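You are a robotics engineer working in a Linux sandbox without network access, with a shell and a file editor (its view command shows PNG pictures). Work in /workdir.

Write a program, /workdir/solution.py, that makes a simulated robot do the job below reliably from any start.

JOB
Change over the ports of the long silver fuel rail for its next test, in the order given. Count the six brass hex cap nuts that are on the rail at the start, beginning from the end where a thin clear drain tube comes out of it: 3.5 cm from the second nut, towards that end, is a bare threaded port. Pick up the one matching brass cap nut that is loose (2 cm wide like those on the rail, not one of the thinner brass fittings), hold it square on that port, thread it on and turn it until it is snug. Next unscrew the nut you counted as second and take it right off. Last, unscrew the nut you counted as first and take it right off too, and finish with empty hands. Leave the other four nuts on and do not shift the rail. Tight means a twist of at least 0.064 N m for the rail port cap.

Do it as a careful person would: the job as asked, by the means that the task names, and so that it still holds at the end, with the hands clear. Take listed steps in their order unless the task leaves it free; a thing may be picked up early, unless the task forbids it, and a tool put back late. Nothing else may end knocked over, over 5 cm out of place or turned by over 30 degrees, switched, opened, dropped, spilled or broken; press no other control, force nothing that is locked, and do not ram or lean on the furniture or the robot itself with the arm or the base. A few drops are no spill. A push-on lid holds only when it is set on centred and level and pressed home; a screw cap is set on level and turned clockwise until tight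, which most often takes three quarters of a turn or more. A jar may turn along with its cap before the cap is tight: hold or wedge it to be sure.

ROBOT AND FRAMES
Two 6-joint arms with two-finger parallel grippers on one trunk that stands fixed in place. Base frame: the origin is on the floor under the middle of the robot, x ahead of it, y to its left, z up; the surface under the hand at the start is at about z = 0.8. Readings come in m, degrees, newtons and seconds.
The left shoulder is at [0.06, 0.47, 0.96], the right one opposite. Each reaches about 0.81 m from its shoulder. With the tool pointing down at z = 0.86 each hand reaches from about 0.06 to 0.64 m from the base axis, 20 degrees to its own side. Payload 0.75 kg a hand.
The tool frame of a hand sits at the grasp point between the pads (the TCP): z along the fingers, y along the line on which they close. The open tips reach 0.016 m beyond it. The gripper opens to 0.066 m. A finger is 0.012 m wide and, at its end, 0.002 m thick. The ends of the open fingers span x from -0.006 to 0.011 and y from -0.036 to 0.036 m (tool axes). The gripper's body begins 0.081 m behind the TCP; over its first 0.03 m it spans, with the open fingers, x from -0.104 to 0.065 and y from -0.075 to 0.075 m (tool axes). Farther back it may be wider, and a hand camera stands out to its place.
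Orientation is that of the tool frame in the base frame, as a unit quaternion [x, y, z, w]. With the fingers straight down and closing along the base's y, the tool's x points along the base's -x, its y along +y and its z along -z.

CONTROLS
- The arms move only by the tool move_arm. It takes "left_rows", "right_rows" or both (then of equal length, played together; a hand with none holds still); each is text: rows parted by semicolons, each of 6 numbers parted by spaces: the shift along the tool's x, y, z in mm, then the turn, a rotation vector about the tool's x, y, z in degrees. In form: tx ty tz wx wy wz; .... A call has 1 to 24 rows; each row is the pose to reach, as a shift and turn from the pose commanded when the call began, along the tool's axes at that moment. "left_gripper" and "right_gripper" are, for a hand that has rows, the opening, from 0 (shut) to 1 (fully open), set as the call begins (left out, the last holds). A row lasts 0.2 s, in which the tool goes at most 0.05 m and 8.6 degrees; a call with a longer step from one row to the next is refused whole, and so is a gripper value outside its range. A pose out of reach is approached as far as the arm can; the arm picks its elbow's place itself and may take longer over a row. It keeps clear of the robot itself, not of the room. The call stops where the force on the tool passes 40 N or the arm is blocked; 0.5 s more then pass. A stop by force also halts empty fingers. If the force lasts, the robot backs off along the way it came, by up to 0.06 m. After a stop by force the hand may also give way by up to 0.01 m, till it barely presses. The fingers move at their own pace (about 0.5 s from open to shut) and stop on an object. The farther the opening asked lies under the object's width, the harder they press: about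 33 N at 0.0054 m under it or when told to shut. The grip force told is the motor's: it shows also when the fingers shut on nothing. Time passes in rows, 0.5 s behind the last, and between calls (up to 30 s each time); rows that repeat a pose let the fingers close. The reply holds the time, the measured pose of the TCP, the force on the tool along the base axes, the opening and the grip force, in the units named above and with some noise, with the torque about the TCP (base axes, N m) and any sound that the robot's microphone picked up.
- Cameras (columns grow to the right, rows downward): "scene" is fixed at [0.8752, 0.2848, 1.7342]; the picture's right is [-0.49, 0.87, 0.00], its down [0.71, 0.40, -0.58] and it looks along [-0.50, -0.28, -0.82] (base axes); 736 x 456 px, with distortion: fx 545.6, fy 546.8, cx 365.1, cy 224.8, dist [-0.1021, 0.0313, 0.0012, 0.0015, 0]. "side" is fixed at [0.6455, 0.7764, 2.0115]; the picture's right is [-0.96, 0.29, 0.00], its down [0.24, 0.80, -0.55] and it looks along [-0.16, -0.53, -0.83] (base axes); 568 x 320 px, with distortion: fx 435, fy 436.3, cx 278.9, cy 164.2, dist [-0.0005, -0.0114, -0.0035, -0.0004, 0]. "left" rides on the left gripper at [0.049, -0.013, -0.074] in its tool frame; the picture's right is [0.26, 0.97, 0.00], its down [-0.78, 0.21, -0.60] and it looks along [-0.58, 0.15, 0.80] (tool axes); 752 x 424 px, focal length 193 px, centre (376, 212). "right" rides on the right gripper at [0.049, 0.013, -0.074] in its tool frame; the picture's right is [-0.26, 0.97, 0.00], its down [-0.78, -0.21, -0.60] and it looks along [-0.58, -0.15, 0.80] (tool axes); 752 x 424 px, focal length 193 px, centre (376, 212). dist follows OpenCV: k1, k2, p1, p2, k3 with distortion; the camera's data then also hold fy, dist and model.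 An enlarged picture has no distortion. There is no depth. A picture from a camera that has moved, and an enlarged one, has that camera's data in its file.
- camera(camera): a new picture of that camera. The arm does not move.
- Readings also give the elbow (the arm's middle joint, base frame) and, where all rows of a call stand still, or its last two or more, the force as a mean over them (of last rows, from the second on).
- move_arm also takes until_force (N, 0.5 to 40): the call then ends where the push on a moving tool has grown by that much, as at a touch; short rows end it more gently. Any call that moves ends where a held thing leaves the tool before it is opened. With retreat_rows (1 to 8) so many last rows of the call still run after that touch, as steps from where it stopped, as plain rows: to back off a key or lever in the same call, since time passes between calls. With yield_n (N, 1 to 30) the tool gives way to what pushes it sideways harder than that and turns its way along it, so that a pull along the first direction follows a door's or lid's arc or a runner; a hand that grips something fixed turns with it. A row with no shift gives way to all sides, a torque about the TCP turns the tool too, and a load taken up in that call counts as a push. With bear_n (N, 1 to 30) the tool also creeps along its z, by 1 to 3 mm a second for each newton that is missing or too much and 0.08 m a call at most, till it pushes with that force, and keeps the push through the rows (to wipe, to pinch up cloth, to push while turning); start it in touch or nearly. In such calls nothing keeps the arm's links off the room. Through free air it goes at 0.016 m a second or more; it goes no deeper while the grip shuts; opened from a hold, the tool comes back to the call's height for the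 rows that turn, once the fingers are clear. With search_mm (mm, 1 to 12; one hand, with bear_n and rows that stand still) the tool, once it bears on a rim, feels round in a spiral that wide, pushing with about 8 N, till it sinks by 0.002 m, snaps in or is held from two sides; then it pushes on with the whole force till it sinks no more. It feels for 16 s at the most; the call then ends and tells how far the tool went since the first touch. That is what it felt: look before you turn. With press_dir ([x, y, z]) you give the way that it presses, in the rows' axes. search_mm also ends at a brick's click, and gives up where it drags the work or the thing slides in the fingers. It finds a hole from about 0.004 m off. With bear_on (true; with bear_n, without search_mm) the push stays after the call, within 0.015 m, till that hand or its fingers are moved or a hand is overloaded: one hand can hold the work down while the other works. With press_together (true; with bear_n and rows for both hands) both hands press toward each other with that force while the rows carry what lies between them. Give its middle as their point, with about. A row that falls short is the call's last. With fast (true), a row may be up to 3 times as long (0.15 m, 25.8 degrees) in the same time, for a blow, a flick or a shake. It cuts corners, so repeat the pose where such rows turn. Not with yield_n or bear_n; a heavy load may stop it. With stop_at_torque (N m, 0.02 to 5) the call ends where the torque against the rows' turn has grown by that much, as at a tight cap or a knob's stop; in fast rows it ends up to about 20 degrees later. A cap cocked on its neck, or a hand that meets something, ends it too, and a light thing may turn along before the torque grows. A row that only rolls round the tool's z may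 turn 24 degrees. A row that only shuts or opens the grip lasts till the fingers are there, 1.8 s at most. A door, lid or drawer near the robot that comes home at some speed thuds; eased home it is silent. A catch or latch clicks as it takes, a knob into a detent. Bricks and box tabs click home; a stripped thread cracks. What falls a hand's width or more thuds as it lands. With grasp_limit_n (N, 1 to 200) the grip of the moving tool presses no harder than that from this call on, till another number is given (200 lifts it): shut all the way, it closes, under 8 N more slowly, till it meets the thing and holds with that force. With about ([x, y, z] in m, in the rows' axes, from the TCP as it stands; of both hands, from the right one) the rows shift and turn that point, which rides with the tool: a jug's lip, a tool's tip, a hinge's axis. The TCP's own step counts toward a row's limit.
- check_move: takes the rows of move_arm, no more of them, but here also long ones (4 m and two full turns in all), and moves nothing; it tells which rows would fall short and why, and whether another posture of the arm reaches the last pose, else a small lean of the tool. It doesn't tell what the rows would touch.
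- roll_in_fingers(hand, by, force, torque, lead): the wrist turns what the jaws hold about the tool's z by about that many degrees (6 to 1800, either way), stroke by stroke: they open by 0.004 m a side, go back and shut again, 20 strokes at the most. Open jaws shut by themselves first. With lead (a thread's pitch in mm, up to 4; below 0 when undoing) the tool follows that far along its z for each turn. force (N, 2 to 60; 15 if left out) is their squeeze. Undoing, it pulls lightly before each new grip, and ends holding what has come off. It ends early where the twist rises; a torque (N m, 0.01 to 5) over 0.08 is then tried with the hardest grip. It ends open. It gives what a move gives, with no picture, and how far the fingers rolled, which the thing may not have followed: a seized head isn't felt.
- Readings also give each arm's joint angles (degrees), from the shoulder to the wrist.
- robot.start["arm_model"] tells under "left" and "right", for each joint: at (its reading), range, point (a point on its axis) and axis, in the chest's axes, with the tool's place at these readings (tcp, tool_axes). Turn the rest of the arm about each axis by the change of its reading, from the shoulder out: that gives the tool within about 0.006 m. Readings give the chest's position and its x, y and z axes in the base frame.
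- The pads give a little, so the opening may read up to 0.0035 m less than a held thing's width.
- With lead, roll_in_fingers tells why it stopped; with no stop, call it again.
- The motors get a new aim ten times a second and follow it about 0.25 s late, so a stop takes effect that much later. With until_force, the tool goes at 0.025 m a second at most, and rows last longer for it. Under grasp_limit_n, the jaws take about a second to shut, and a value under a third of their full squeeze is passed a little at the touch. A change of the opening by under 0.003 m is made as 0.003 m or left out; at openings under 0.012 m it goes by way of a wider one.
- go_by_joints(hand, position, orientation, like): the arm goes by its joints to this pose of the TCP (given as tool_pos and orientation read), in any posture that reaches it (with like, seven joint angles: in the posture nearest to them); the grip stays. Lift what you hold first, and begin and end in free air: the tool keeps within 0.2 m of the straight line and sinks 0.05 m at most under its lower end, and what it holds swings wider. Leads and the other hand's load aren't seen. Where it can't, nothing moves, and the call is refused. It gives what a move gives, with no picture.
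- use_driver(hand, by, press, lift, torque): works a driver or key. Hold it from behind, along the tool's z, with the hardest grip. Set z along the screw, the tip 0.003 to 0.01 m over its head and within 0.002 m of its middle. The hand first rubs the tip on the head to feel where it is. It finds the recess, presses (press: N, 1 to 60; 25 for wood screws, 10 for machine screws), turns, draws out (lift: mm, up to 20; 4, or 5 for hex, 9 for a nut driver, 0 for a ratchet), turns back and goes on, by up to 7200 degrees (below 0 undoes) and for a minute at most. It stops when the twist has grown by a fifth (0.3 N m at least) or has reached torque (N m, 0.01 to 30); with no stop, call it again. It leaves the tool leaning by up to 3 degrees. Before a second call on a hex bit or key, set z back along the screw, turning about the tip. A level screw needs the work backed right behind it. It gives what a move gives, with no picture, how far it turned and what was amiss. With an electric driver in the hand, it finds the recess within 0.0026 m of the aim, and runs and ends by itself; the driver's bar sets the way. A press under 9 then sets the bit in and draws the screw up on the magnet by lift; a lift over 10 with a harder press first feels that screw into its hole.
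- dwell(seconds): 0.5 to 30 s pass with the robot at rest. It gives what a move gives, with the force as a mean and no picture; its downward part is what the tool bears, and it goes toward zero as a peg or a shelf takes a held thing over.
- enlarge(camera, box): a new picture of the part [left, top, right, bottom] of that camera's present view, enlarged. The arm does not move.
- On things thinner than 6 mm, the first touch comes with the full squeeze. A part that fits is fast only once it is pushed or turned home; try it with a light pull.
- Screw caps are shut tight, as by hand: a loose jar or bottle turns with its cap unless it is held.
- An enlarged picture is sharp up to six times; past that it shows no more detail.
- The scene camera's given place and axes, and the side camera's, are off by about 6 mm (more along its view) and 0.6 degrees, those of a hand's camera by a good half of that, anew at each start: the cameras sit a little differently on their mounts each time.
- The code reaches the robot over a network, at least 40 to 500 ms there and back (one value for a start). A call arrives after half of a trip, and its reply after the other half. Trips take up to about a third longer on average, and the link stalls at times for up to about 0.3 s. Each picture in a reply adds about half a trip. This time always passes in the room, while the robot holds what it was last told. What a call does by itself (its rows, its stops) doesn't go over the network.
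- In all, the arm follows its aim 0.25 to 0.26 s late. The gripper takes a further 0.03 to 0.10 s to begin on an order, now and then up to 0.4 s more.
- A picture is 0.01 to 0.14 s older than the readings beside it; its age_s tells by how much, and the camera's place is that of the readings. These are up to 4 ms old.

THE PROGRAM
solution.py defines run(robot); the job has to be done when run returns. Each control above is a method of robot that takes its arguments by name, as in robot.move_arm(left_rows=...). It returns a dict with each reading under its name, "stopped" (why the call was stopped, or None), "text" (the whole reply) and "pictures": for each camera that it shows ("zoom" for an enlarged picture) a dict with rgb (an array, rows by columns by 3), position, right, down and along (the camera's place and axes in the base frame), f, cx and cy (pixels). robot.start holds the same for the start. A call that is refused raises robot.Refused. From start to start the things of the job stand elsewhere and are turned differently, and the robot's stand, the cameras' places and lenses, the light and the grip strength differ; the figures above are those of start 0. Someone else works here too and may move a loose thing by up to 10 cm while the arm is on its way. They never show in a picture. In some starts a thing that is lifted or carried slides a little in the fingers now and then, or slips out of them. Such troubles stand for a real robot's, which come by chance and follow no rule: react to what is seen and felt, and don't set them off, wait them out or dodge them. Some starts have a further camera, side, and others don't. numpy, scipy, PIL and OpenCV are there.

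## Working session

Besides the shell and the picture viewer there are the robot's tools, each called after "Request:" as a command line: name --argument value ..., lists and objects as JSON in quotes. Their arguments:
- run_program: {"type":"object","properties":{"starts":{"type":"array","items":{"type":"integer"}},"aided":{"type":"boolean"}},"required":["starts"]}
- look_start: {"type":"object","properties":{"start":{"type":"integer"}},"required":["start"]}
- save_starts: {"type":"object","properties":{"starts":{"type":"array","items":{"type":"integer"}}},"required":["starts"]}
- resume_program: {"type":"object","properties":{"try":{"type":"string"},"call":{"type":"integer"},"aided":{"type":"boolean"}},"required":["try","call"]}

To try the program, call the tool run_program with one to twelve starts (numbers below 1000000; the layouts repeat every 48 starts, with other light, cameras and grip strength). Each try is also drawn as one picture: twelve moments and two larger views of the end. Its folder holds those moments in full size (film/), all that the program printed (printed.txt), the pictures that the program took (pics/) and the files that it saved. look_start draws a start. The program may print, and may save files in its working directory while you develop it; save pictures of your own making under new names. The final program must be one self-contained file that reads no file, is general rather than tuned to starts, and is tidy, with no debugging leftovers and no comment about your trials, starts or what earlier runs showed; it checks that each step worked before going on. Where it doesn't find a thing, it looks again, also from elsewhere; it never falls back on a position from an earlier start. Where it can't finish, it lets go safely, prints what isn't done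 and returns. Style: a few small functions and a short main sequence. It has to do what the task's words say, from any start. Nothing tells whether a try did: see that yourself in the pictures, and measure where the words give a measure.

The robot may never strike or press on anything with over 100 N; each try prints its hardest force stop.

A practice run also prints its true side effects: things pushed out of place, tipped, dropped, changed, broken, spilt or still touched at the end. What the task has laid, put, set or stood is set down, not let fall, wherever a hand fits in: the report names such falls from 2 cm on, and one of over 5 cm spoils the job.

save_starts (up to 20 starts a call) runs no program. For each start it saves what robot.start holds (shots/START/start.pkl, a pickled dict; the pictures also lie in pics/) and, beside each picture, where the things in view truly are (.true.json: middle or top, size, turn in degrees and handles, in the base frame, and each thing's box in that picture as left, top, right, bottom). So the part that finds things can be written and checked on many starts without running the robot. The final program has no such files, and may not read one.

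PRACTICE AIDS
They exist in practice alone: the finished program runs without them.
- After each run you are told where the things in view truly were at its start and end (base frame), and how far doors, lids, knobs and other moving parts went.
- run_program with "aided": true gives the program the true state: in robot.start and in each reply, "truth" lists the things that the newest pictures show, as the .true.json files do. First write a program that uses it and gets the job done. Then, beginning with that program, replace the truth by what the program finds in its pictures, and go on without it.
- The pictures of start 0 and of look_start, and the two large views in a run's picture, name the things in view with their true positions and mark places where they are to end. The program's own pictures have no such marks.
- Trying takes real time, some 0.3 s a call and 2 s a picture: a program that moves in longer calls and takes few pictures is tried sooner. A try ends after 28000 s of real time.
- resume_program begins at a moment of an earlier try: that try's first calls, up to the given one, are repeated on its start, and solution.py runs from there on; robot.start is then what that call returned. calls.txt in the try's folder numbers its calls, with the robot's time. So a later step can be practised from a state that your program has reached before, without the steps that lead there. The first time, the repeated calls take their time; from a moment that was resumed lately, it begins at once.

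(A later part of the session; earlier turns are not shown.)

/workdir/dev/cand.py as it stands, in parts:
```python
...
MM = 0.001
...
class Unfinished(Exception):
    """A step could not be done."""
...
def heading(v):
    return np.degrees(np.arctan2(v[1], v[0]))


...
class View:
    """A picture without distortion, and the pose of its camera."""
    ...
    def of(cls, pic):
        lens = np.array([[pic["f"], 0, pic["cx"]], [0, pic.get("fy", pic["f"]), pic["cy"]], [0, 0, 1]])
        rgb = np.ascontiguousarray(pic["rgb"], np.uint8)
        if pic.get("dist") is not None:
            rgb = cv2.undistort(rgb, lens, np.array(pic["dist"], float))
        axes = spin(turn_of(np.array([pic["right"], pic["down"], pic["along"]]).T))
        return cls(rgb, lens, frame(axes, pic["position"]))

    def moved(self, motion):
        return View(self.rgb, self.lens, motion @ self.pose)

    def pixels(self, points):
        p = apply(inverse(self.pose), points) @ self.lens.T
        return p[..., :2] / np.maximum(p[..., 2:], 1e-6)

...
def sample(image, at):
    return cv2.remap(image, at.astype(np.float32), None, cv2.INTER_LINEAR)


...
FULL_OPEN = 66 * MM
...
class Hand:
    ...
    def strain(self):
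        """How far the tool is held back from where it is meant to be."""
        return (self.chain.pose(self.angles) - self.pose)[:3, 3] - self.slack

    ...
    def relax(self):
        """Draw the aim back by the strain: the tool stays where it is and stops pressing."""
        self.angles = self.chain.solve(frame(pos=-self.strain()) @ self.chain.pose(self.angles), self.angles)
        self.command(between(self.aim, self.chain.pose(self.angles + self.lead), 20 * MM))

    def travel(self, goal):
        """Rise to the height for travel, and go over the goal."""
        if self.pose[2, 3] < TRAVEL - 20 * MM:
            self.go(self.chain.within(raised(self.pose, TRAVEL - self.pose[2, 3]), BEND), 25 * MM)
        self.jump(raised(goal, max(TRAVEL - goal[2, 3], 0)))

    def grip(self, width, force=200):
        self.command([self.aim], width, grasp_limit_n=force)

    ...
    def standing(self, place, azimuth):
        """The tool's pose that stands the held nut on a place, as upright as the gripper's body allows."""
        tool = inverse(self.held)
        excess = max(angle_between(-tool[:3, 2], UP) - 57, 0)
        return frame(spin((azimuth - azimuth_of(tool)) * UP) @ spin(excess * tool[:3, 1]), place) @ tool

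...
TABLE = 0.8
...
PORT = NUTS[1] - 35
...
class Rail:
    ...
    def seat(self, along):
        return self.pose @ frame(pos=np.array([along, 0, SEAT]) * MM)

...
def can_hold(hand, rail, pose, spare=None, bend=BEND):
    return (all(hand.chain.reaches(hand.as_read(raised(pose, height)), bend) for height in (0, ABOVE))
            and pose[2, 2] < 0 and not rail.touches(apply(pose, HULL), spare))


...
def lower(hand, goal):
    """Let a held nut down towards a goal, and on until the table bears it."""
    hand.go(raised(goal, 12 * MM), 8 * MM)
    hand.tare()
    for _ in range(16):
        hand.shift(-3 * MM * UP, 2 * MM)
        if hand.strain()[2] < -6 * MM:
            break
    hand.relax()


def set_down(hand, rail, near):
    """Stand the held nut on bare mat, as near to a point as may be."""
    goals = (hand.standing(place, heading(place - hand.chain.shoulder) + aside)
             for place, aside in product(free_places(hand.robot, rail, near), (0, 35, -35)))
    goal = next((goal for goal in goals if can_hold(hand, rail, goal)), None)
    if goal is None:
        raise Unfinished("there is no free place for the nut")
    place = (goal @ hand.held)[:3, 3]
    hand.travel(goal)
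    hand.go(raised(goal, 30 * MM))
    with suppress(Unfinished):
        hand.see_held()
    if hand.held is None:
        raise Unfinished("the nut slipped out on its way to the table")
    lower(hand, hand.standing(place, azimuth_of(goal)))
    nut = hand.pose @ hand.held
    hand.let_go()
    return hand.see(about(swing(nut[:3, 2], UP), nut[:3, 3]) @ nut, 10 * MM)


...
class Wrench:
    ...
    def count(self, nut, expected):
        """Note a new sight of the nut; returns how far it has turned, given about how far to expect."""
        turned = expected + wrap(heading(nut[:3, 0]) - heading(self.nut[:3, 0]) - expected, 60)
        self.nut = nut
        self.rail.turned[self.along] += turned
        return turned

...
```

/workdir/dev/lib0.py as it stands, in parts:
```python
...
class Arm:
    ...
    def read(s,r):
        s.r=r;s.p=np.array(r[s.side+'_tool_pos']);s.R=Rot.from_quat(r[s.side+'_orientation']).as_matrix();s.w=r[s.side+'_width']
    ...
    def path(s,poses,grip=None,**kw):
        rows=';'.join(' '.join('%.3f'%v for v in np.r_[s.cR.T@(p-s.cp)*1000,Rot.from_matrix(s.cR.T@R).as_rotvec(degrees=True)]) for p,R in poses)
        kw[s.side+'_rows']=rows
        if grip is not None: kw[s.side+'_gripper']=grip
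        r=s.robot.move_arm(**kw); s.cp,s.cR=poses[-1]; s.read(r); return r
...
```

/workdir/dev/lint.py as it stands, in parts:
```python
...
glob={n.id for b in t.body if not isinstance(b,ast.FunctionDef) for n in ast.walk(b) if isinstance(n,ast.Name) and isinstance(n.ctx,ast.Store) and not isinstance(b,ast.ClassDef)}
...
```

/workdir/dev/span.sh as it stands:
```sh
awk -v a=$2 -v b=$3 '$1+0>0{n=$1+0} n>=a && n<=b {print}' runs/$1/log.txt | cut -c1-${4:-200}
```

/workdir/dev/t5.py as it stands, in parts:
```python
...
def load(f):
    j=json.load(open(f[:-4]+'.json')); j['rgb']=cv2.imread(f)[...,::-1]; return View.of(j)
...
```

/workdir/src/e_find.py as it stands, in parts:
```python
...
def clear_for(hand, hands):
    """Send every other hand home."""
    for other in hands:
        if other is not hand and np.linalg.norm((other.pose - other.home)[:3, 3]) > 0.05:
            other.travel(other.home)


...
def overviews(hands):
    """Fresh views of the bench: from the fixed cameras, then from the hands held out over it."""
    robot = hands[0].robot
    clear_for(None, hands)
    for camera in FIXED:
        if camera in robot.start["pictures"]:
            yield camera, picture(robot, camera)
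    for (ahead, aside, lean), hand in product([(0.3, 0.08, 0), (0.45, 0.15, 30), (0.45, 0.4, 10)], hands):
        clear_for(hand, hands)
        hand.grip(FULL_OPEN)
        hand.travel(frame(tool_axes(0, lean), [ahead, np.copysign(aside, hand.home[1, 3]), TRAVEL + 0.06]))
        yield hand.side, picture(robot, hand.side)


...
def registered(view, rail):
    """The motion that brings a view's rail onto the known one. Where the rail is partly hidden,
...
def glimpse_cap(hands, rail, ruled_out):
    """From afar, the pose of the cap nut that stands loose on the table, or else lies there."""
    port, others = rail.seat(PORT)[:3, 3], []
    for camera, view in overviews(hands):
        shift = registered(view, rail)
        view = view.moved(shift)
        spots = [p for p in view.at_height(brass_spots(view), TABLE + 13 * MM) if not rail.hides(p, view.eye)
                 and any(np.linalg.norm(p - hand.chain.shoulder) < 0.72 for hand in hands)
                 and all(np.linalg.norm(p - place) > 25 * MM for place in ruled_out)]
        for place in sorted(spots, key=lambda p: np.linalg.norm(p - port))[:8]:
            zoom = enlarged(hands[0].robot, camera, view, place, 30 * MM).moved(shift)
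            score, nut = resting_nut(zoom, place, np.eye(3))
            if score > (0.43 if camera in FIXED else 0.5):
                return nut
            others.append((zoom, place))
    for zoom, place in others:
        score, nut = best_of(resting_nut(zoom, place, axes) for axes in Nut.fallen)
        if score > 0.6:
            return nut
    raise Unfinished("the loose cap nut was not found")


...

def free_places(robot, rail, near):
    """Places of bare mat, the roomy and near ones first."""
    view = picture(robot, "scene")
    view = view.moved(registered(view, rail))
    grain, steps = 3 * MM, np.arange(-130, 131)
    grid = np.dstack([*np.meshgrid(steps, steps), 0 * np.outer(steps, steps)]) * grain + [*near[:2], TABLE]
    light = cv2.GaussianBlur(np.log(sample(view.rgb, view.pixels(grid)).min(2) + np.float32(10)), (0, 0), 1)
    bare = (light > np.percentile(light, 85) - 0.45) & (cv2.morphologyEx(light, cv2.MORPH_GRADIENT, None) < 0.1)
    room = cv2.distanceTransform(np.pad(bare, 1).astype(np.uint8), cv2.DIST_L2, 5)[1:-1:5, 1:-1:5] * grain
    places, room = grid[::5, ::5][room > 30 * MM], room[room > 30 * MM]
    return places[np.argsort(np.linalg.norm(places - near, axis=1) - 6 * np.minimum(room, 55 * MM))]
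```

View /workdir/dev/m.png

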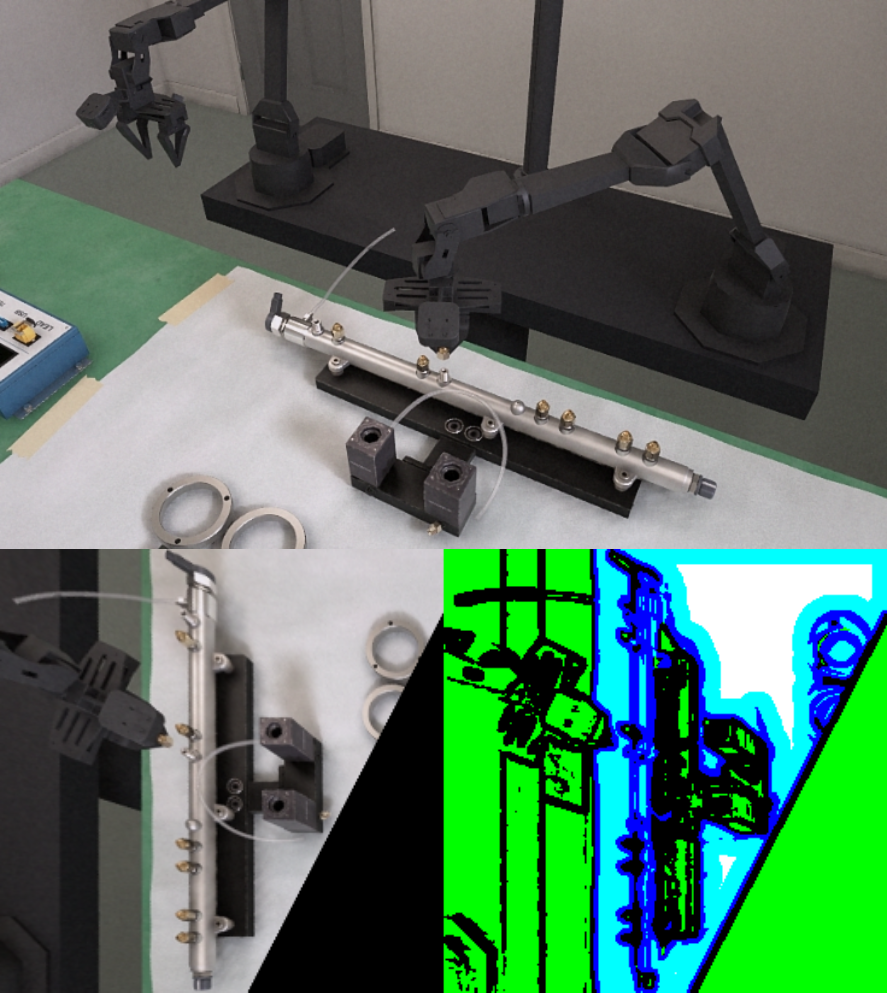

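```bash
cd /workdir; cp -r src dev/src_029; python3 - <<'E'
def sub(f,a,b):
    s=open(f).read()
    assert s.count(a)==1,(f,a)
    open(f,'w').write(s.replace(a,b))
f='src/e_find.py'
sub(f,'''    robot = hands[0].robot
    clear_for(None, hands)
''','''    robot = hands[0].robot
''')
sub(f,'''        hand.grip(FULL_OPEN)
        hand.travel(''','''        if hand.held is None:
            hand.grip(FULL_OPEN)
        hand.travel(''')
sub(f,'''    port, others = rail.seat(PORT)[:3, 3], []
''','''    port, others = rail.seat(PORT)[:3, 3], []
    clear_for(None, hands)
''')
s=open(f).read();i=s.index('def free_places')
open(f,'w').write(s[:i]+'''def bare_mat(view, near):
    """The places where a view shows the light mat with nothing on it, the roomy and near ones first."""
    grain = 3 * MM
    grid = np.dstack(np.meshgrid(np.arange(0.1, 0.85, grain), np.arange(-0.7, 0.7, grain), TABLE))
    light = cv2.GaussianBlur(np.log(sample(view.rgb, view.pixels(grid)).min(2) + np.float32(10)), (0, 0), 1)
    bare = (light > np.percentile(light, 96) - 0.48) & (cv2.morphologyEx(light, cv2.MORPH_GRADIENT, None) < 0.1)
    room = cv2.distanceTransform(np.pad(bare, 1).astype(np.uint8), cv2.DIST_L2, 5)[1:-1:5, 1:-1:5] * grain
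    places, room = grid[::5, ::5][room > 30 * MM], room[room > 30 * MM]
    return places[np.argsort(np.linalg.norm(places - near, axis=1) - 6 * np.minimum(room, 55 * MM))]


def free_place(hand, rail, near):
    """The pose in which a hand can stand its nut on bare mat, as near to a point as may be."""
    for _, view in overviews([hand]):
        for place, aside in product(bare_mat(view.moved(registered(view, rail)), near), (0, 35, -35)):
            goal = hand.standing(place, heading(place - hand.chain.shoulder) + aside)
            if can_hold(hand, rail, goal):
                return goal
    raise Unfinished("there is no free place for the nut")


''')
f='src/f_job.py'
sub(f,'''    """Stand the held nut on bare mat, as near to a point as may be."""
    goals = (hand.standing(place, heading(place - hand.chain.shoulder) + aside)
             for place, aside in product(free_places(hand.robot, rail, near), (0, 35, -35)))
    goal = next((goal for goal in goals if can_hold(hand, rail, goal)), None)
    if goal is None:
        raise Unfinished("there is no free place for the nut")
''','''    """Stand the held nut on bare mat; returns its pose there."""
    goal = free_place(hand, rail, near)
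''')
sub(f,'''        if hand.strain()[2] < -6 * MM:
            break
    hand.relax()
''','''        if hand.strain()[2] < -6 * MM:
            return hand.relax()
    raise Unfinished("the table was not felt under the nut")
''')
E
cat src/[a-f]_*.py > dev/cand.py; python3 dev/lint.py dev/cand.py
cat > dev/qmat.py <<'E'
import cv2,numpy as np,json,sys,glob
sys.path.insert(0,'dev')
from cand import *
def V(n):
    p=json.load(open(n[:-4]+'.json'));p['rgb']=cv2.imread(n)[...,::-1];return View.of(p)
fs=[f for a in sys.argv[1:] for f in sorted(glob.glob(a))];T=[]
for f in fs:
    v=V(f);P=bare_mat(v,np.zeros(3))
    grid=np.dstack(np.meshgrid(np.arange(0.1,0.85,.006),np.arange(-0.7,0.7,.006),TABLE))
    t=sample(v.rgb,v.pixels(grid))[...,::-1].copy()
    for p in P: t[int((p[1]+.7)/.006),int((p[0]-.1)/.006)]=(0,0,255)
    cv2.putText(t,f.split('/')[1][9:]+f[-9:-4].strip('_'),(2,12),0,.4,(0,255,255));T.append(t)
T+=[0*T[0]]*(-len(T)%12)
cv2.imwrite('dev/m.png',np.vstack([np.hstack(T[i:i+12]) for i in range(0,len(T),12)]))
E
python3 dev/qmat.py 'runs/02[89]_*/pics/000_scene.png' 'runs/029_*/pics/000_side.png' 'runs/029_start1[45]*/pics/000_left.png' 'runs/029_start14*/pics/000_right.png'
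grep -h -A40 ">> lower" runs/02[4-7]_*/log.txt | awk '/>> lower/{n=0;f=1;next} f&&/ w 2[45]/{print n;f=0} f{n++}' | sort -n | uniq -c | tr '\n' ';'
```

```text
      1 5;      2 6;      5 7;     32 8;     25 9;      7 10;
```

View /workdir/dev/m.png

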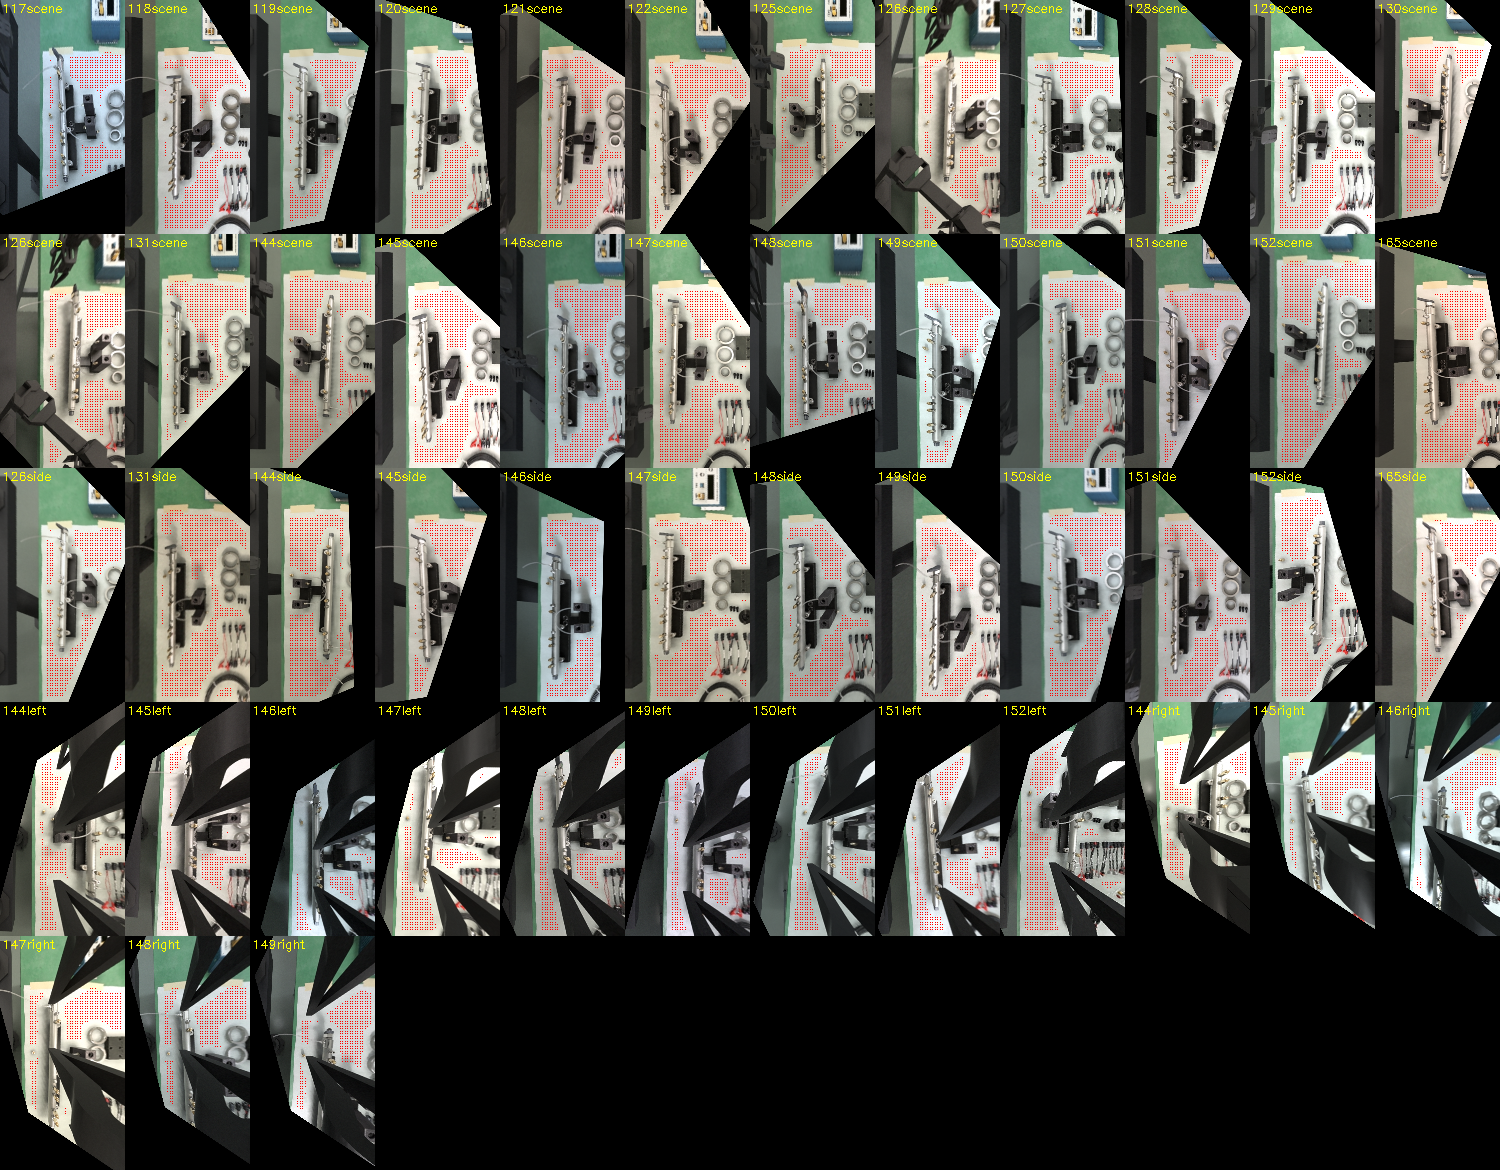

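```bash
cd /workdir; sed -i 's/np.percentile(light, 96) - 0.48/np.percentile(light, 98) - 0.5/' src/e_find.py; printf '\nFIXED=()\n' > dev/e_nofixed.py; sh dev/build.sh dev/e_nofixed.py
```

```text
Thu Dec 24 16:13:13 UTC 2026
```

Request:
run_program --starts '[151,146,152,149,144,126]'

```text
start 151: the program ran to its end; ended at 31 s after 31 calls; force stops 0; side effects: none; picture: runs/030_start151/film.png
truly, at the start (base frame, m): fuel rail assembly middle [0.506, 0.139, 0.844], turned 179.0 degrees; rail port cap middle [0.424, -0.073, 0.879], turned 179.0 degrees; rail port cap middle [0.424, 0.257, 0.879], turned 179.0 degrees; rail port cap middle [0.424, 0.293, 0.879], turned 179.0 degrees; rail port cap middle [0.424, 0.109, 0.879], turned 179.0 degrees; rail drain tube middle [0.251, -0.172, 0.837]; rail port cap middle [0.35, 0.0, 0.811], turned -90.0 degrees; rail port cap middle [0.423, 0.37, 0.879], turned 179.0 degrees; holder drain tube middle [0.484, 0.172, 0.845]; rail port cap middle [0.423, 0.406, 0.879], turned 179.0 degrees; two-clip lead housing middle [0.701, 0.316, 0.808], turned -179.0 degrees
truly, at the end (base frame, m): fuel rail assembly middle [0.506, 0.139, 0.844], turned 179.0 degrees; rail port cap middle [0.423, 0.406, 0.879], turned 179.0 degrees; rail port cap middle [0.423, 0.37, 0.879], turned 179.0 degrees; rail port cap middle [0.424, 0.293, 0.879], turned 179.0 degrees; rail port cap middle [0.424, 0.257, 0.879], turned 179.0 degrees; socket latch button middle [0.65, -0.515, 0.883], slid to -0.0 (shut 0.0, open 0.004); rail drain tube middle [0.251, -0.172, 0.837]; holder drain tube middle [0.484, 0.172, 0.845]; test key middle [0.658, -0.639, 0.863], slid to -0.0 (shut 0.0, open 0.002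); rail port cap middle [0.424, 0.109, 0.879], turned 179.0 degrees; crocodile clip middle [0.685, 0.527, 0.804], turned -90.0 degrees; clip jaw lever middle [0.685, 0.54, 0.804], turned to -0.0 degrees (shut 0.0, open 26.0); power key middle [0.658, -0.694, 0.863], slid to -0.0 (shut 0.0, open 0.002); two-clip lead middle [0.705, 0.427, 0.802]; rail port cap middle [0.424, -0.073, 0.879], turned 179.0 degrees; two-clip lead middle [0.711, 0.425, 0.803]
truly, parts that move: clip jaw lever turns from 0 (shut) to 26 (open) degrees: -0 at the start, -0 to -0 on the way, -0 at the end; clip jaw lever turns from 0 (shut) to 26 (open) degrees: -0 at the start, -0 to -0 on the way, -0 at the end; socket latch button slides from 0 (shut) to 4 (open) mm: -0 at the start, -0 to -0 on the way, -0 at the end; test key slides from 0 (shut) to 2 (open) mm: -0 at the start, -0 to -0 on the way, -0 at the end; ohm key slides from 0 (shut) to 2 (open) mm: -0 at the start, -0 to -0 on the way, -0 at the end; clip jaw lever turns from 0 (shut) to 26 (open) degrees: -0 at the start, -0 to -0 on the way, -0 at the end; power key slides from 0 (shut) to 2 (open) mm: -0 at the start, -0 to -0 on the way, -0 at the end
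29 Not done: cap the bare port tightly, take off the second nut, take off the first nut, empty the hands (the rail was not found).
REAL 85 s

start 146: the program ran to its end; ended at 560 s after 364 calls; force stops 0; side effects: none; picture: runs/030_start146/film.png
truly, at the start (base frame, m): fuel rail assembly middle [0.553, 0.197, 0.844], turned 180.0 degrees; rail port cap middle [0.47, 0.315, 0.879], turned 180.0 degrees; rail port cap middle [0.47, 0.351, 0.879], turned 180.0 degrees; rail port cap middle [0.471, 0.166, 0.879], turned 180.0 degrees; holder drain tube middle [0.53, 0.23, 0.845]; rail port cap middle [0.47, 0.428, 0.879], turned 180.0 degrees; rail port cap middle [0.47, 0.464, 0.879], turned 180.0 degrees; rail port cap middle [0.471, -0.015, 0.879], turned 180.0 degrees; rail drain tube middle [0.31, -0.121, 0.795]; rail port cap middle [0.4, 0.0, 0.811], turned -90.0 degrees; two-clip lead housing middle [0.751, 0.316, 0.808], turned -179.0 degrees
truly, at the end (base frame, m): fuel rail assembly middle [0.553, 0.197, 0.844], turned 180.0 degrees; rail port cap middle [0.47, 0.464, 0.879], turned 180.0 degrees; rail port cap middle [0.47, 0.428, 0.879], turned 180.0 degrees; rail port cap middle [0.47, 0.351, 0.879], turned 180.0 degrees; rail port cap middle [0.47, 0.315, 0.879], turned 180.0 degrees; rail port cap middle [0.401, 0.286, 0.811], turned 126.0 degrees; holder drain tube middle [0.53, 0.23, 0.845]; socket latch button middle [0.7, -0.515, 0.883], slid to -0.0 (shut 0.0, open 0.004); rail port cap middle [0.471, 0.133, 0.879], turned -83.0 degrees; rail drain tube middle [0.31, -0.121, 0.795]; test key middle [0.708, -0.639, 0.863], slid to -0.0 (shut 0.0, open 0.002)
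truly, parts that move: socket latch button slides from 0 (shut) to 4 (open) mm: -0 at the start, -0 to -0 on the way, -0 at the end; test key slides from 0 (shut) to 2 (open) mm: -0 at the start, -0 to -0 on the way, -0 at the end
154 The cap nut came tight after 721 degrees.
REAL 936 s

start 152: the program ran to its end; ended at 631 s after 469 calls; force stops 0; side effects: none; picture: runs/030_start152/film.png
truly, at the start (base frame, m): fuel rail assembly middle [0.47, -0.021, 0.844], turned 2.0 degrees; rail port cap middle [0.3, -0.15, 0.811], turned -90.0 degrees; holder drain tube middle [0.494, -0.053, 0.845]; rail port cap middle [0.558, -0.135, 0.879], turned 2.0 degrees; rail port cap middle [0.559, -0.172, 0.879], turned 2.0 degrees; rail port cap middle [0.563, -0.248, 0.879], turned 2.0 degrees; rail port cap middle [0.551, 0.013, 0.879], turned 2.0 degrees; rail port cap middle [0.565, -0.285, 0.879], turned 2.0 degrees; rail port cap middle [0.543, 0.194, 0.879], turned 2.0 degrees; large centring ring middle [0.683, -0.132, 0.807], turned -90.0 degrees; small centring ring middle [0.684, -0.029, 0.807], turned -90.0 degrees; drilled centring ring middle [0.689, -0.245, 0.807], turned -90.0 degrees
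truly, at the end (base frame, m): fuel rail assembly middle [0.47, -0.021, 0.844], turned 2.0 degrees; rail port cap middle [0.565, -0.285, 0.879], turned 2.0 degrees; rail port cap middle [0.383, 0.236, 0.811], turned 20.0 degrees; rail port cap middle [0.563, -0.248, 0.879], turned 2.0 degrees; socket latch button middle [0.6, -0.665, 0.883], slid to -0.0 (shut 0.0, open 0.004); clip jaw lever middle [0.635, 0.39, 0.804], turned to -0.0 degrees (shut 0.0, open 26.0); crocodile clip middle [0.635, 0.377, 0.804], turned -90.0 degrees; rail port cap middle [0.559, -0.172, 0.879], turned 2.0 degrees; clip jaw lever middle [0.67, 0.396, 0.804], turned to -0.0 degrees (shut 0.0, open 26.0); rail port cap middle [0.358, 0.138, 0.811], turned 4.0 degrees; crocodile clip middle [0.676, 0.387, 0.804], turned -90.0 degrees; wiring loom middle [0.7, 0.606, 0.818], turned -90.0 degrees; rail port cap middle [0.558, -0.135, 0.879], turned 2.0 degrees; A15 big round plug middle [0.694, 0.364, 0.809], turned 5.0 degrees; two-clip lead middle [0.654, 0.277, 0.802]; two-clip lead middle [0.661, 0.275, 0.803]
truly, parts that move: clip jaw lever turns from 0 (shut) to 26 (open) degrees: -0 at the start, -0 to -0 on the way, -0 at the end; clip jaw lever turns from 0 (shut) to 26 (open) degrees: -0 at the start, -0 to -0 on the way, -0 at the end; socket latch button slides from 0 (shut) to 4 (open) mm: -0 at the start, -0 to -0 on the way, -0 at the end; test key slides from 0 (shut) to 2 (open) mm: -0 at the start, -0 to -0 on the way, -0 at the end; clip jaw lever turns from 0 (shut) to 26 (open) degrees: -0 at the start, -0 to -0 on the way, -0 at the end
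242 The cap nut came tight after 748 degrees.
REAL 1144 s

start 149: the program ran to its end; ended at 871 s after 599 calls; force stops 0; side effects: none; picture: runs/030_start149/film.png
truly, at the start (base frame, m): fuel rail assembly middle [0.58, 0.213, 0.844], turned -180.0 degrees; rail drain tube middle [0.334, -0.107, 0.808]; rail port cap middle [0.5, 0.0, 0.879], turned -180.0 degrees; rail port cap middle [0.4, 0.0, 0.811], turned -90.0 degrees; rail port cap middle [0.498, 0.182, 0.879], turned -180.0 degrees; rail port cap middle [0.496, 0.33, 0.879], turned -180.0 degrees; rail port cap middle [0.496, 0.366, 0.879], turned -180.0 degrees; rail port cap middle [0.495, 0.443, 0.879], turned -180.0 degrees; holder drain tube middle [0.557, 0.245, 0.845]; rail port cap middle [0.494, 0.479, 0.879], turned -180.0 degrees
truly, at the end (base frame, m): fuel rail assembly middle [0.58, 0.213, 0.844], turned -180.0 degrees; rail port cap middle [0.494, 0.479, 0.879], turned -180.0 degrees; rail port cap middle [0.495, 0.443, 0.879], turned -180.0 degrees; rail port cap middle [0.496, 0.366, 0.879], turned -180.0 degrees; rail port cap middle [0.496, 0.33, 0.879], turned -180.0 degrees; rail port cap middle [0.498, 0.182, 0.879], turned -180.0 degrees; holder drain tube middle [0.557, 0.245, 0.845]; socket latch button middle [0.7, -0.515, 0.883], slid to -0.0 (shut 0.0, open 0.004); rail drain tube middle [0.334, -0.107, 0.808]; test key middle [0.708, -0.639, 0.863], slid to -0.0 (shut 0.0, open 0.002)
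truly, parts that move: test key slides from 0 (shut) to 2 (open) mm: -0 at the start, -0 to -0 on the way, -0 at the end; clip jaw lever turns from 0 (shut) to 26 (open) degrees: -0 at the start, -0 to -0 on the way, -0 at the end; clip jaw lever turns from 0 (shut) to 26 (open) degrees: -0 at the start, -0 to -0 on the way, -0 at the end; socket latch button slides from 0 (shut) to 4 (open) mm: -0 at the start, -0 to -0 on the way, -0 at the end
79 The loose cap nut is not where it seemed to be; looking again.
136 cap_port: the loose cap nut was not found
202 The loose cap nut is not where it seemed to be; looking again.
254 cap_port: the loose cap nut was not found
317 The loose cap nut is not where it seemed to be; looking again.
370 cap_port: the loose cap nut was not found
431 The loose cap nut is not where it seemed to be; looking again.
483 cap_port: the loose cap nut was not found
547 The loose cap nut is not where it seemed to be; looking again.
597 cap_port: the loose cap nut was not found
597 Not done: cap the bare port tightly, take off the second nut, take off the first nut, empty the hands (the loose cap nut was not found).
REAL 6736 s

start 144: the program ran to its end; ended at 527 s after 455 calls; force stops 0; side effects: none; picture: runs/030_start144/film.png
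truly, at the start (base frame, m): fuel rail assembly middle [0.505, 0.061, 0.844], turned 2.0 degrees; rail port cap middle [0.35, -0.05, 0.811], turned -90.0 degrees; holder drain tube middle [0.529, 0.029, 0.845]; rail port cap middle [0.592, -0.054, 0.879], turned 2.0 degrees; rail port cap middle [0.594, -0.09, 0.879], turned 2.0 degrees; rail port cap middle [0.597, -0.167, 0.879], turned 2.0 degrees; rail port cap middle [0.598, -0.203, 0.879], turned 2.0 degrees; rail port cap middle [0.586, 0.094, 0.879], turned 2.0 degrees; rail port cap middle [0.579, 0.276, 0.879], turned 2.0 degrees
truly, at the end (base frame, m): fuel rail assembly middle [0.505, 0.061, 0.844], turned 2.0 degrees; rail port cap middle [0.37, 0.354, 0.811], turned 41.0 degrees; socket latch button middle [0.65, -0.565, 0.883], slid to -0.0 (shut 0.0, open 0.004); rail port cap middle [0.598, -0.203, 0.879], turned 2.0 degrees; crocodile clip middle [0.685, 0.477, 0.804], turned -90.0 degrees; clip jaw lever middle [0.685, 0.49, 0.804], turned to -0.0 degrees (shut 0.0, open 26.0); test key middle [0.658, -0.689, 0.863], slid to -0.0 (shut 0.0, open 0.002); rail port cap middle [0.597, -0.167, 0.879], turned 2.0 degrees; two-clip lead middle [0.705, 0.377, 0.802]; clip jaw lever middle [0.72, 0.496, 0.804], turned to -0.0 degrees (shut 0.0, open 26.0); rail port cap middle [0.585, 0.128, 0.879], turned -90.0 degrees; two-clip lead middle [0.711, 0.375, 0.803]
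truly, parts that move: clip jaw lever turns from 0 (shut) to 26 (open) degrees: -0 at the start, -0 to -0 on the way, -0 at the end; clip jaw lever turns from 0 (shut) to 26 (open) degrees: -0 at the start, -0 to -0 on the way, -0 at the end; socket latch button slides from 0 (shut) to 4 (open) mm: -0 at the start, -0 to -0 on the way, -0 at the end; test key slides from 0 (shut) to 2 (open) mm: -0 at the start, -0 to -0 on the way, -0 at the end; clip jaw lever turns from 0 (shut) to 26 (open) degrees: -0 at the start, -0 to -0 on the way, -0 at the end
204 The cap nut came tight after 735 degrees.
REAL 986 s

start 126: the program ran to its end; ended at 612 s after 506 calls; force stops 0; side effects: none; picture: runs/030_start126/film.png
truly, at the start (base frame, m): fuel rail assembly middle [0.583, 0.056, 0.844], turned -179.0 degrees; rail port cap middle [0.506, -0.158, 0.879], turned -179.0 degrees; rail drain tube middle [0.34, -0.267, 0.811]; rail port cap middle [0.501, 0.024, 0.879], turned -179.0 degrees; rail port cap middle [0.4, 0.05, 0.811], turned -90.0 degrees; rail port cap middle [0.498, 0.172, 0.879], turned -179.0 degrees; holder drain tube middle [0.56, 0.088, 0.845]; rail port cap middle [0.497, 0.208, 0.879], turned -179.0 degrees
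truly, at the end (base frame, m): fuel rail assembly middle [0.583, 0.056, 0.844], turned -179.0 degrees; rail port cap middle [0.494, 0.322, 0.879], turned -179.0 degrees; rail port cap middle [0.495, 0.285, 0.879], turned -179.0 degrees; rail drain tube middle [0.34, -0.267, 0.811]; rail port cap middle [0.497, 0.208, 0.879], turned -179.0 degrees; rail port cap middle [0.581, -0.598, 0.811], turned -78.0 degrees; rail port cap middle [0.498, 0.172, 0.879], turned -179.0 degrees; socket latch button middle [0.7, -0.465, 0.883], slid to -0.0 (shut 0.0, open 0.004); test key middle [0.708, -0.589, 0.863], slid to -0.0 (shut 0.0, open 0.002); power key middle [0.708, -0.644, 0.863], slid to -0.0 (shut 0.0, open 0.002); rail port cap middle [0.383, -0.09, 0.811], turned 154.0 degrees
truly, parts that move: socket latch button slides from 0 (shut) to 4 (open) mm: -0 at the start, -0 to -0 on the way, -0 at the end; test key slides from 0 (shut) to 2 (open) mm: -0 at the start, -0 to -0 on the way, -0 at the end; power key slides from 0 (shut) to 2 (open) mm: -0 at the start, -0 to -0 on the way, -0 at the end; ohm key slides from 0 (shut) to 2 (open) mm: -0 at the start, -0 to -0 on the way, -0 at the end; tare key slides from 0 (shut) to 2 (open) mm: -0 at the start, -0 to -0 on the way, -0 at the end; start key slides from 0 (shut) to 2 (open) mm: -0 at the start, -0 to -0 on the way, -0 at the end
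223 The cap nut came tight after 735 degrees.
481 empty_hands: the table was not felt under the nut
REAL 1103 s
```

```bash
cd /workdir; echo "with side: $(ls runs/0{18,19,24,26,27,28,29}_*/pics/000_side.png | wc -l) of $(ls runs/0{18,19,24,26,27,28,29}_*/pics/000_scene.png | wc -l)"; echo "needed a second fixed view or a hand view:"; ls runs/0{18,19,24,26,27,28,29}_*/pics/*_{side,left,right}.png | grep -v 000_ | tr '\n' ' '; echo; python3 - <<'E'
import cv2,glob,numpy as np
T=[]
for s,n in ((151,6),(149,9)):
    fs=[f for f in sorted(glob.glob(f'runs/030_start{s}/pics/*.png')) if ('left' in f or 'right' in f) and '000_' not in f][:n]
    for f in fs:
        t=cv2.resize(cv2.imread(f),(500,282),interpolation=cv2.INTER_AREA);cv2.putText(t,f'{s} '+f.split('/')[-1],(4,274),0,.5,(0,255,255));T.append(t)
cv2.imwrite('dev/m.png',np.vstack([np.hstack(T[i:i+3]) for i in range(0,len(T),3)]))
E
```

```text
with side: 80 of 80
needed a second fixed view or a hand view:
runs/018_start49/pics/016_side.png runs/019_start62/pics/011_side.png runs/024_start94/pics/018_side.png runs/026_start124/pics/019_side.png runs/026_start124/pics/027_left.png runs/026_start124/pics/044_side.png runs/026_start124/pics/052_left.png runs/026_start124/pics/068_side.png runs/026_start124/pics/076_left.png runs/026_start124/pics/092_side.png runs/026_start124/pics/100_left.png runs/026_start124/pics/116_side.png runs/026_start124/pics/124_left.png runs/026_start96/pics/016_side.png runs/026_start96/pics/028_left.png runs/026_start98/pics/014_side.png runs/027_start110/pics/025_side.png runs/028_start126/pics/009_side.png runs/029_start126/pics/009_side.png runs/029_start146/pics/022_side.png runs/029_start152/pics/026_side.png 
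```

View /workdir/dev/m.png

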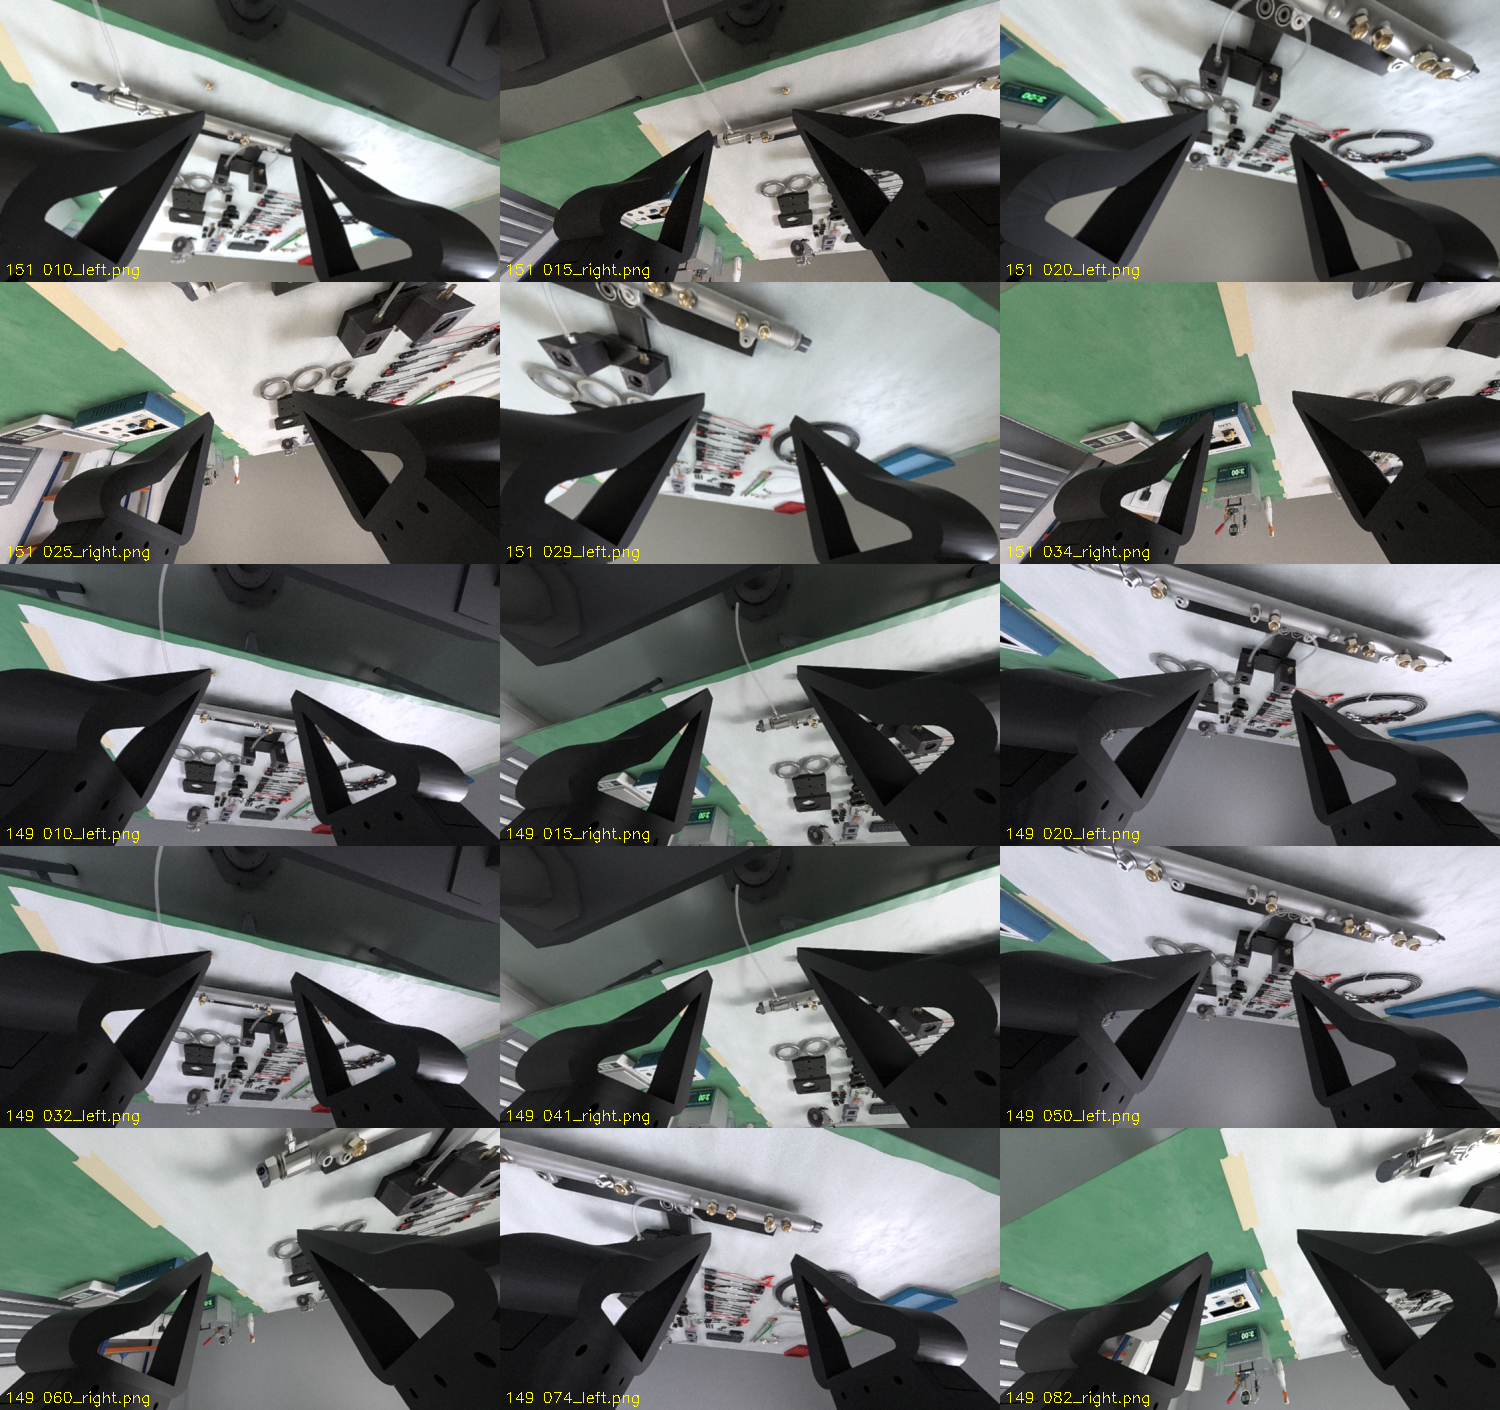

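```bash
cd /workdir; sh dev/span.sh 030_start126 452 506 130 | grep -v "^ 4[67][0-9] r" | head -40; ls runs/030_start126/pics | grep -E "(left|right).png" | tr '\n' ' '; python3 dev/qmat.py 'runs/030_start126/pics/[3-9]*_left.png' 'runs/030_start126/pics/[3-9]*_right.png'; python3 - <<'E'
import cv2
m=cv2.imread('/workdir/dev/m.png')[:,:750];cv2.imwrite('/workdir/dev/m.png',cv2.resize(m,None,fx=1.7,fy=1.7))
E
```

```text
 452   fit Nut 0.60 [ 505.8 -157.   876.4] tilt [ 0.3 -1.3] yaw 10.9 d [ 0.  -0.   0.2] tool [ 2.7  0.1 18.8] ax [ 1.5 -0.2]
 453 r t549 [ 505.  -154.8  899. ] az -259 strain [ 0.8 -0.6  2.7] F [-1.4, -0.7, -7.3] Tz 0.03 w 16.2 24.3  
 454   fit Nut 0.61 [ 505.5 -157.5  880.1] tilt [ 0.4 -1. ] yaw 10.3 d [ 0.   0.  -0.2] tool [ 2.7  0.1 18.9] ax [ 1.4 -0.2]
 455 r t551 [ 505.  -154.6  905.1] az -259 strain [ 1.3 -0.8  2.6] F [-0.3, -0.4, -8.3] Tz 0.04 w 16.2 24.1  
 456   fit Nut 0.60 [ 505.5 -157.4  886.2] tilt [ 0.5 -0.8] yaw 10.5 d [ 0. -0. -0.] tool [ 2.7  0.  19. ] ax [ 1.3 -0.2]
 457 r t554 [ 505.5 -154.6  932.6] az -259 strain [ 0.8 -0.8  0.1] F [-3.3, -1.0, -7.7] Tz 0.01 w 16.2 24.1  
 458   fit Nut 0.62 [ 506.1 -157.4  913.7] tilt [ 0.1 -1. ] yaw 9.5 d [ 0.  -0.   0.1] tool [ 2.7  0.  18.9] ax [ 1.3 -0.1]
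Done: take off the first nut.
>> set_down []
 459 r t556 [ 486.1 -167.2  985.2] az -259 strain [ 0.3 -2.3  4.2] F [11.4, 8.5, -2.7] Tz -0.01 w 16.2 23.6  
 464   fit Nut 0.65 [ 298.3 -490.2  832.1] tilt [ 1.  -0.1] yaw 24.3 d [ 0.2  0.  -2. ] tool [ 2.5  0.1 20.9] ax [-0.4 -0.1]
>> lower []
 480 r t581 [ 298.5 -489.1  787.5] az -5 strain [-0.8 -1.2 -0.9] F [2.0, 0.1, 7.1] Tz -0.1 w 16.2 24.3  
 481 r t582 [ 297.6 -489.1  782.5] az -5 strain [ 0.1 -1.2  1.1] F [1.3, -0.2, 7.3] Tz -0.09 w 16.2 24.7  
empty_hands: the table was not felt under the nut
>> set_down []
 482 r t584 [ 294.2 -488.1  998. ] az -5 strain [ 3.5 -2.2  3.1] F [2.1, 1.2, -8.3] Tz -0.01 w 16.2 24.2  
 483 r t586 [ 300.3  -81.6 1054.4] az 0 strain [  -2.6 -408.7  -53.3] F [-9.9, -18.1, -9.8] Tz 0.08 w 16.2 23.3  
 485 r t588 [ 449.9 -146.5 1038.7] az -0 strain [-149.6   64.9   15.7] F [13.2, 16.8, 4.0] Tz -0.18 w 16.2 24.1  
 487 r t590 [ 454.6 -397.7 1047.2] az 0 strain [ -4.7 251.2  -8.5] F [15.2, 3.6, 2.1] Tz 0.04 w 16.0 24.0  
 489 r t592 [ 572.2 -592.6  989. ] az -13 strain [-117.6  194.9   58.2] F [-24.7, 5.3, -7.4] Tz -0.02 w 16.0 23.8  
 490 r t595 [ 582.5 -598.3  851.7] az -14 strain [-0.2  2.7 -0.8] F [-0.8, 0.0, 5.2] Tz -0.05 w 16.0 24.1  
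 491   fit Nut 0.79 [ 575.8 -596.8  822.8] tilt [19.2 -4.3] yaw 17.8 d [-4.   0.9 -8. ] tool [ 6.5  0.1 28.9] ax [-19.4  -0.1]
>> lower []
 492 r t597 [ 578.8 -591.7  841. ] az -13 strain [-2.3  0.2 -0.4] F [17.2, -4.6, -5.0] Tz -0.05 w 16.0 24.0  
 493 r t598 [ 577.9 -590.7  839.8] az -13 strain [ 0.9 -1.  -1.8] F [3.6, -1.2, 3.5] Tz -0.1 w 16.0 23.9  
 494 r t599 [ 577.8 -590.6  837.8] az -13 strain [ 1.  -1.1 -2.8] F [2.5, -1.4, 5.7] Tz -0.08 w 16.0 24.6  
 495 r t600 [ 577.2 -590.2  835.4] az -13 strain [ 1.6 -1.5 -3.4] F [3.7, -0.8, 5.6] Tz -0.05 w 16.0 24.4  
 496 r t601 [ 577.5 -590.1  831.7] az -13 strain [ 1.3 -1.6 -2.7] F [3.0, -0.2, 6.4] Tz -0.06 w 16.0 23.9  
 497 r t602 [ 577.8 -590.4  829.1] az -13 strain [ 1.  -1.3 -3.1] F [0.3, 0.0, 5.7] Tz -0.09 w 16.0 24.5  
 498 r t603 [ 578.3 -590.6  827.7] az -13 strain [ 0.5 -1.1 -4.7] F [-0.4, -0.9, 8.6] Tz -0.06 w 16.0 24.1  
 499 r t604 [ 578.6 -590.7  827.2] az -13 strain [ 0.2 -1.  -7.2] F [-8.3, 1.6, 12.6] Tz -0.1 w 16.0 23.9  
 500 r t605 [ 578.7 -590.7  827.2] az -13 strain [-0.1  0.  -0. ] F [-3.2, 1.2, 5.5] Tz 0.02 w 16.0 24.0  
 501 r t606 [ 578.5 -591.2  826.9] az -13 strain [0.1 0.5 0.3] F [2.8, -1.2, 4.0] Tz -0.02 w 24.9 0.0  
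 502 r t607 [ 578.6 -590.   859.9] az -13 strain [-0.  -0.7  2.3] F [-1.1, -0.2, -9.0] Tz 0.08 w 24.9 0.1  
 503   fit Nut 0.75 [ 578.7 -591.6  800. ] tilt [ 3.3 -0.1] yaw 16.5 d [-3.6 -0.2  2.2] tool [19.6 -1.6 56.6] ax [-22.8   0.7]
Done: empty the hands.
 504 r t610 [ 576.9 -589.7 1002.3] az -14 strain [ 1.7 -1.  -0. ] F [0.5, -1.2, -8.3] Tz 0.02 w 24.9 0.1  
 505 r t611 [ 354.8 -470.8 1042.4] az -0 strain [ 223.8 -119.9  -40.1] F [12.9, -0.2, 3.3] Tz 0.01 w 24.9 0.1  
000_left.png 000_right.png 010_left.png 015_right.png 020_left.png 032_left.png 391_left.png 508_right.png 532_right.png 534_right.png 536_right.png 
```

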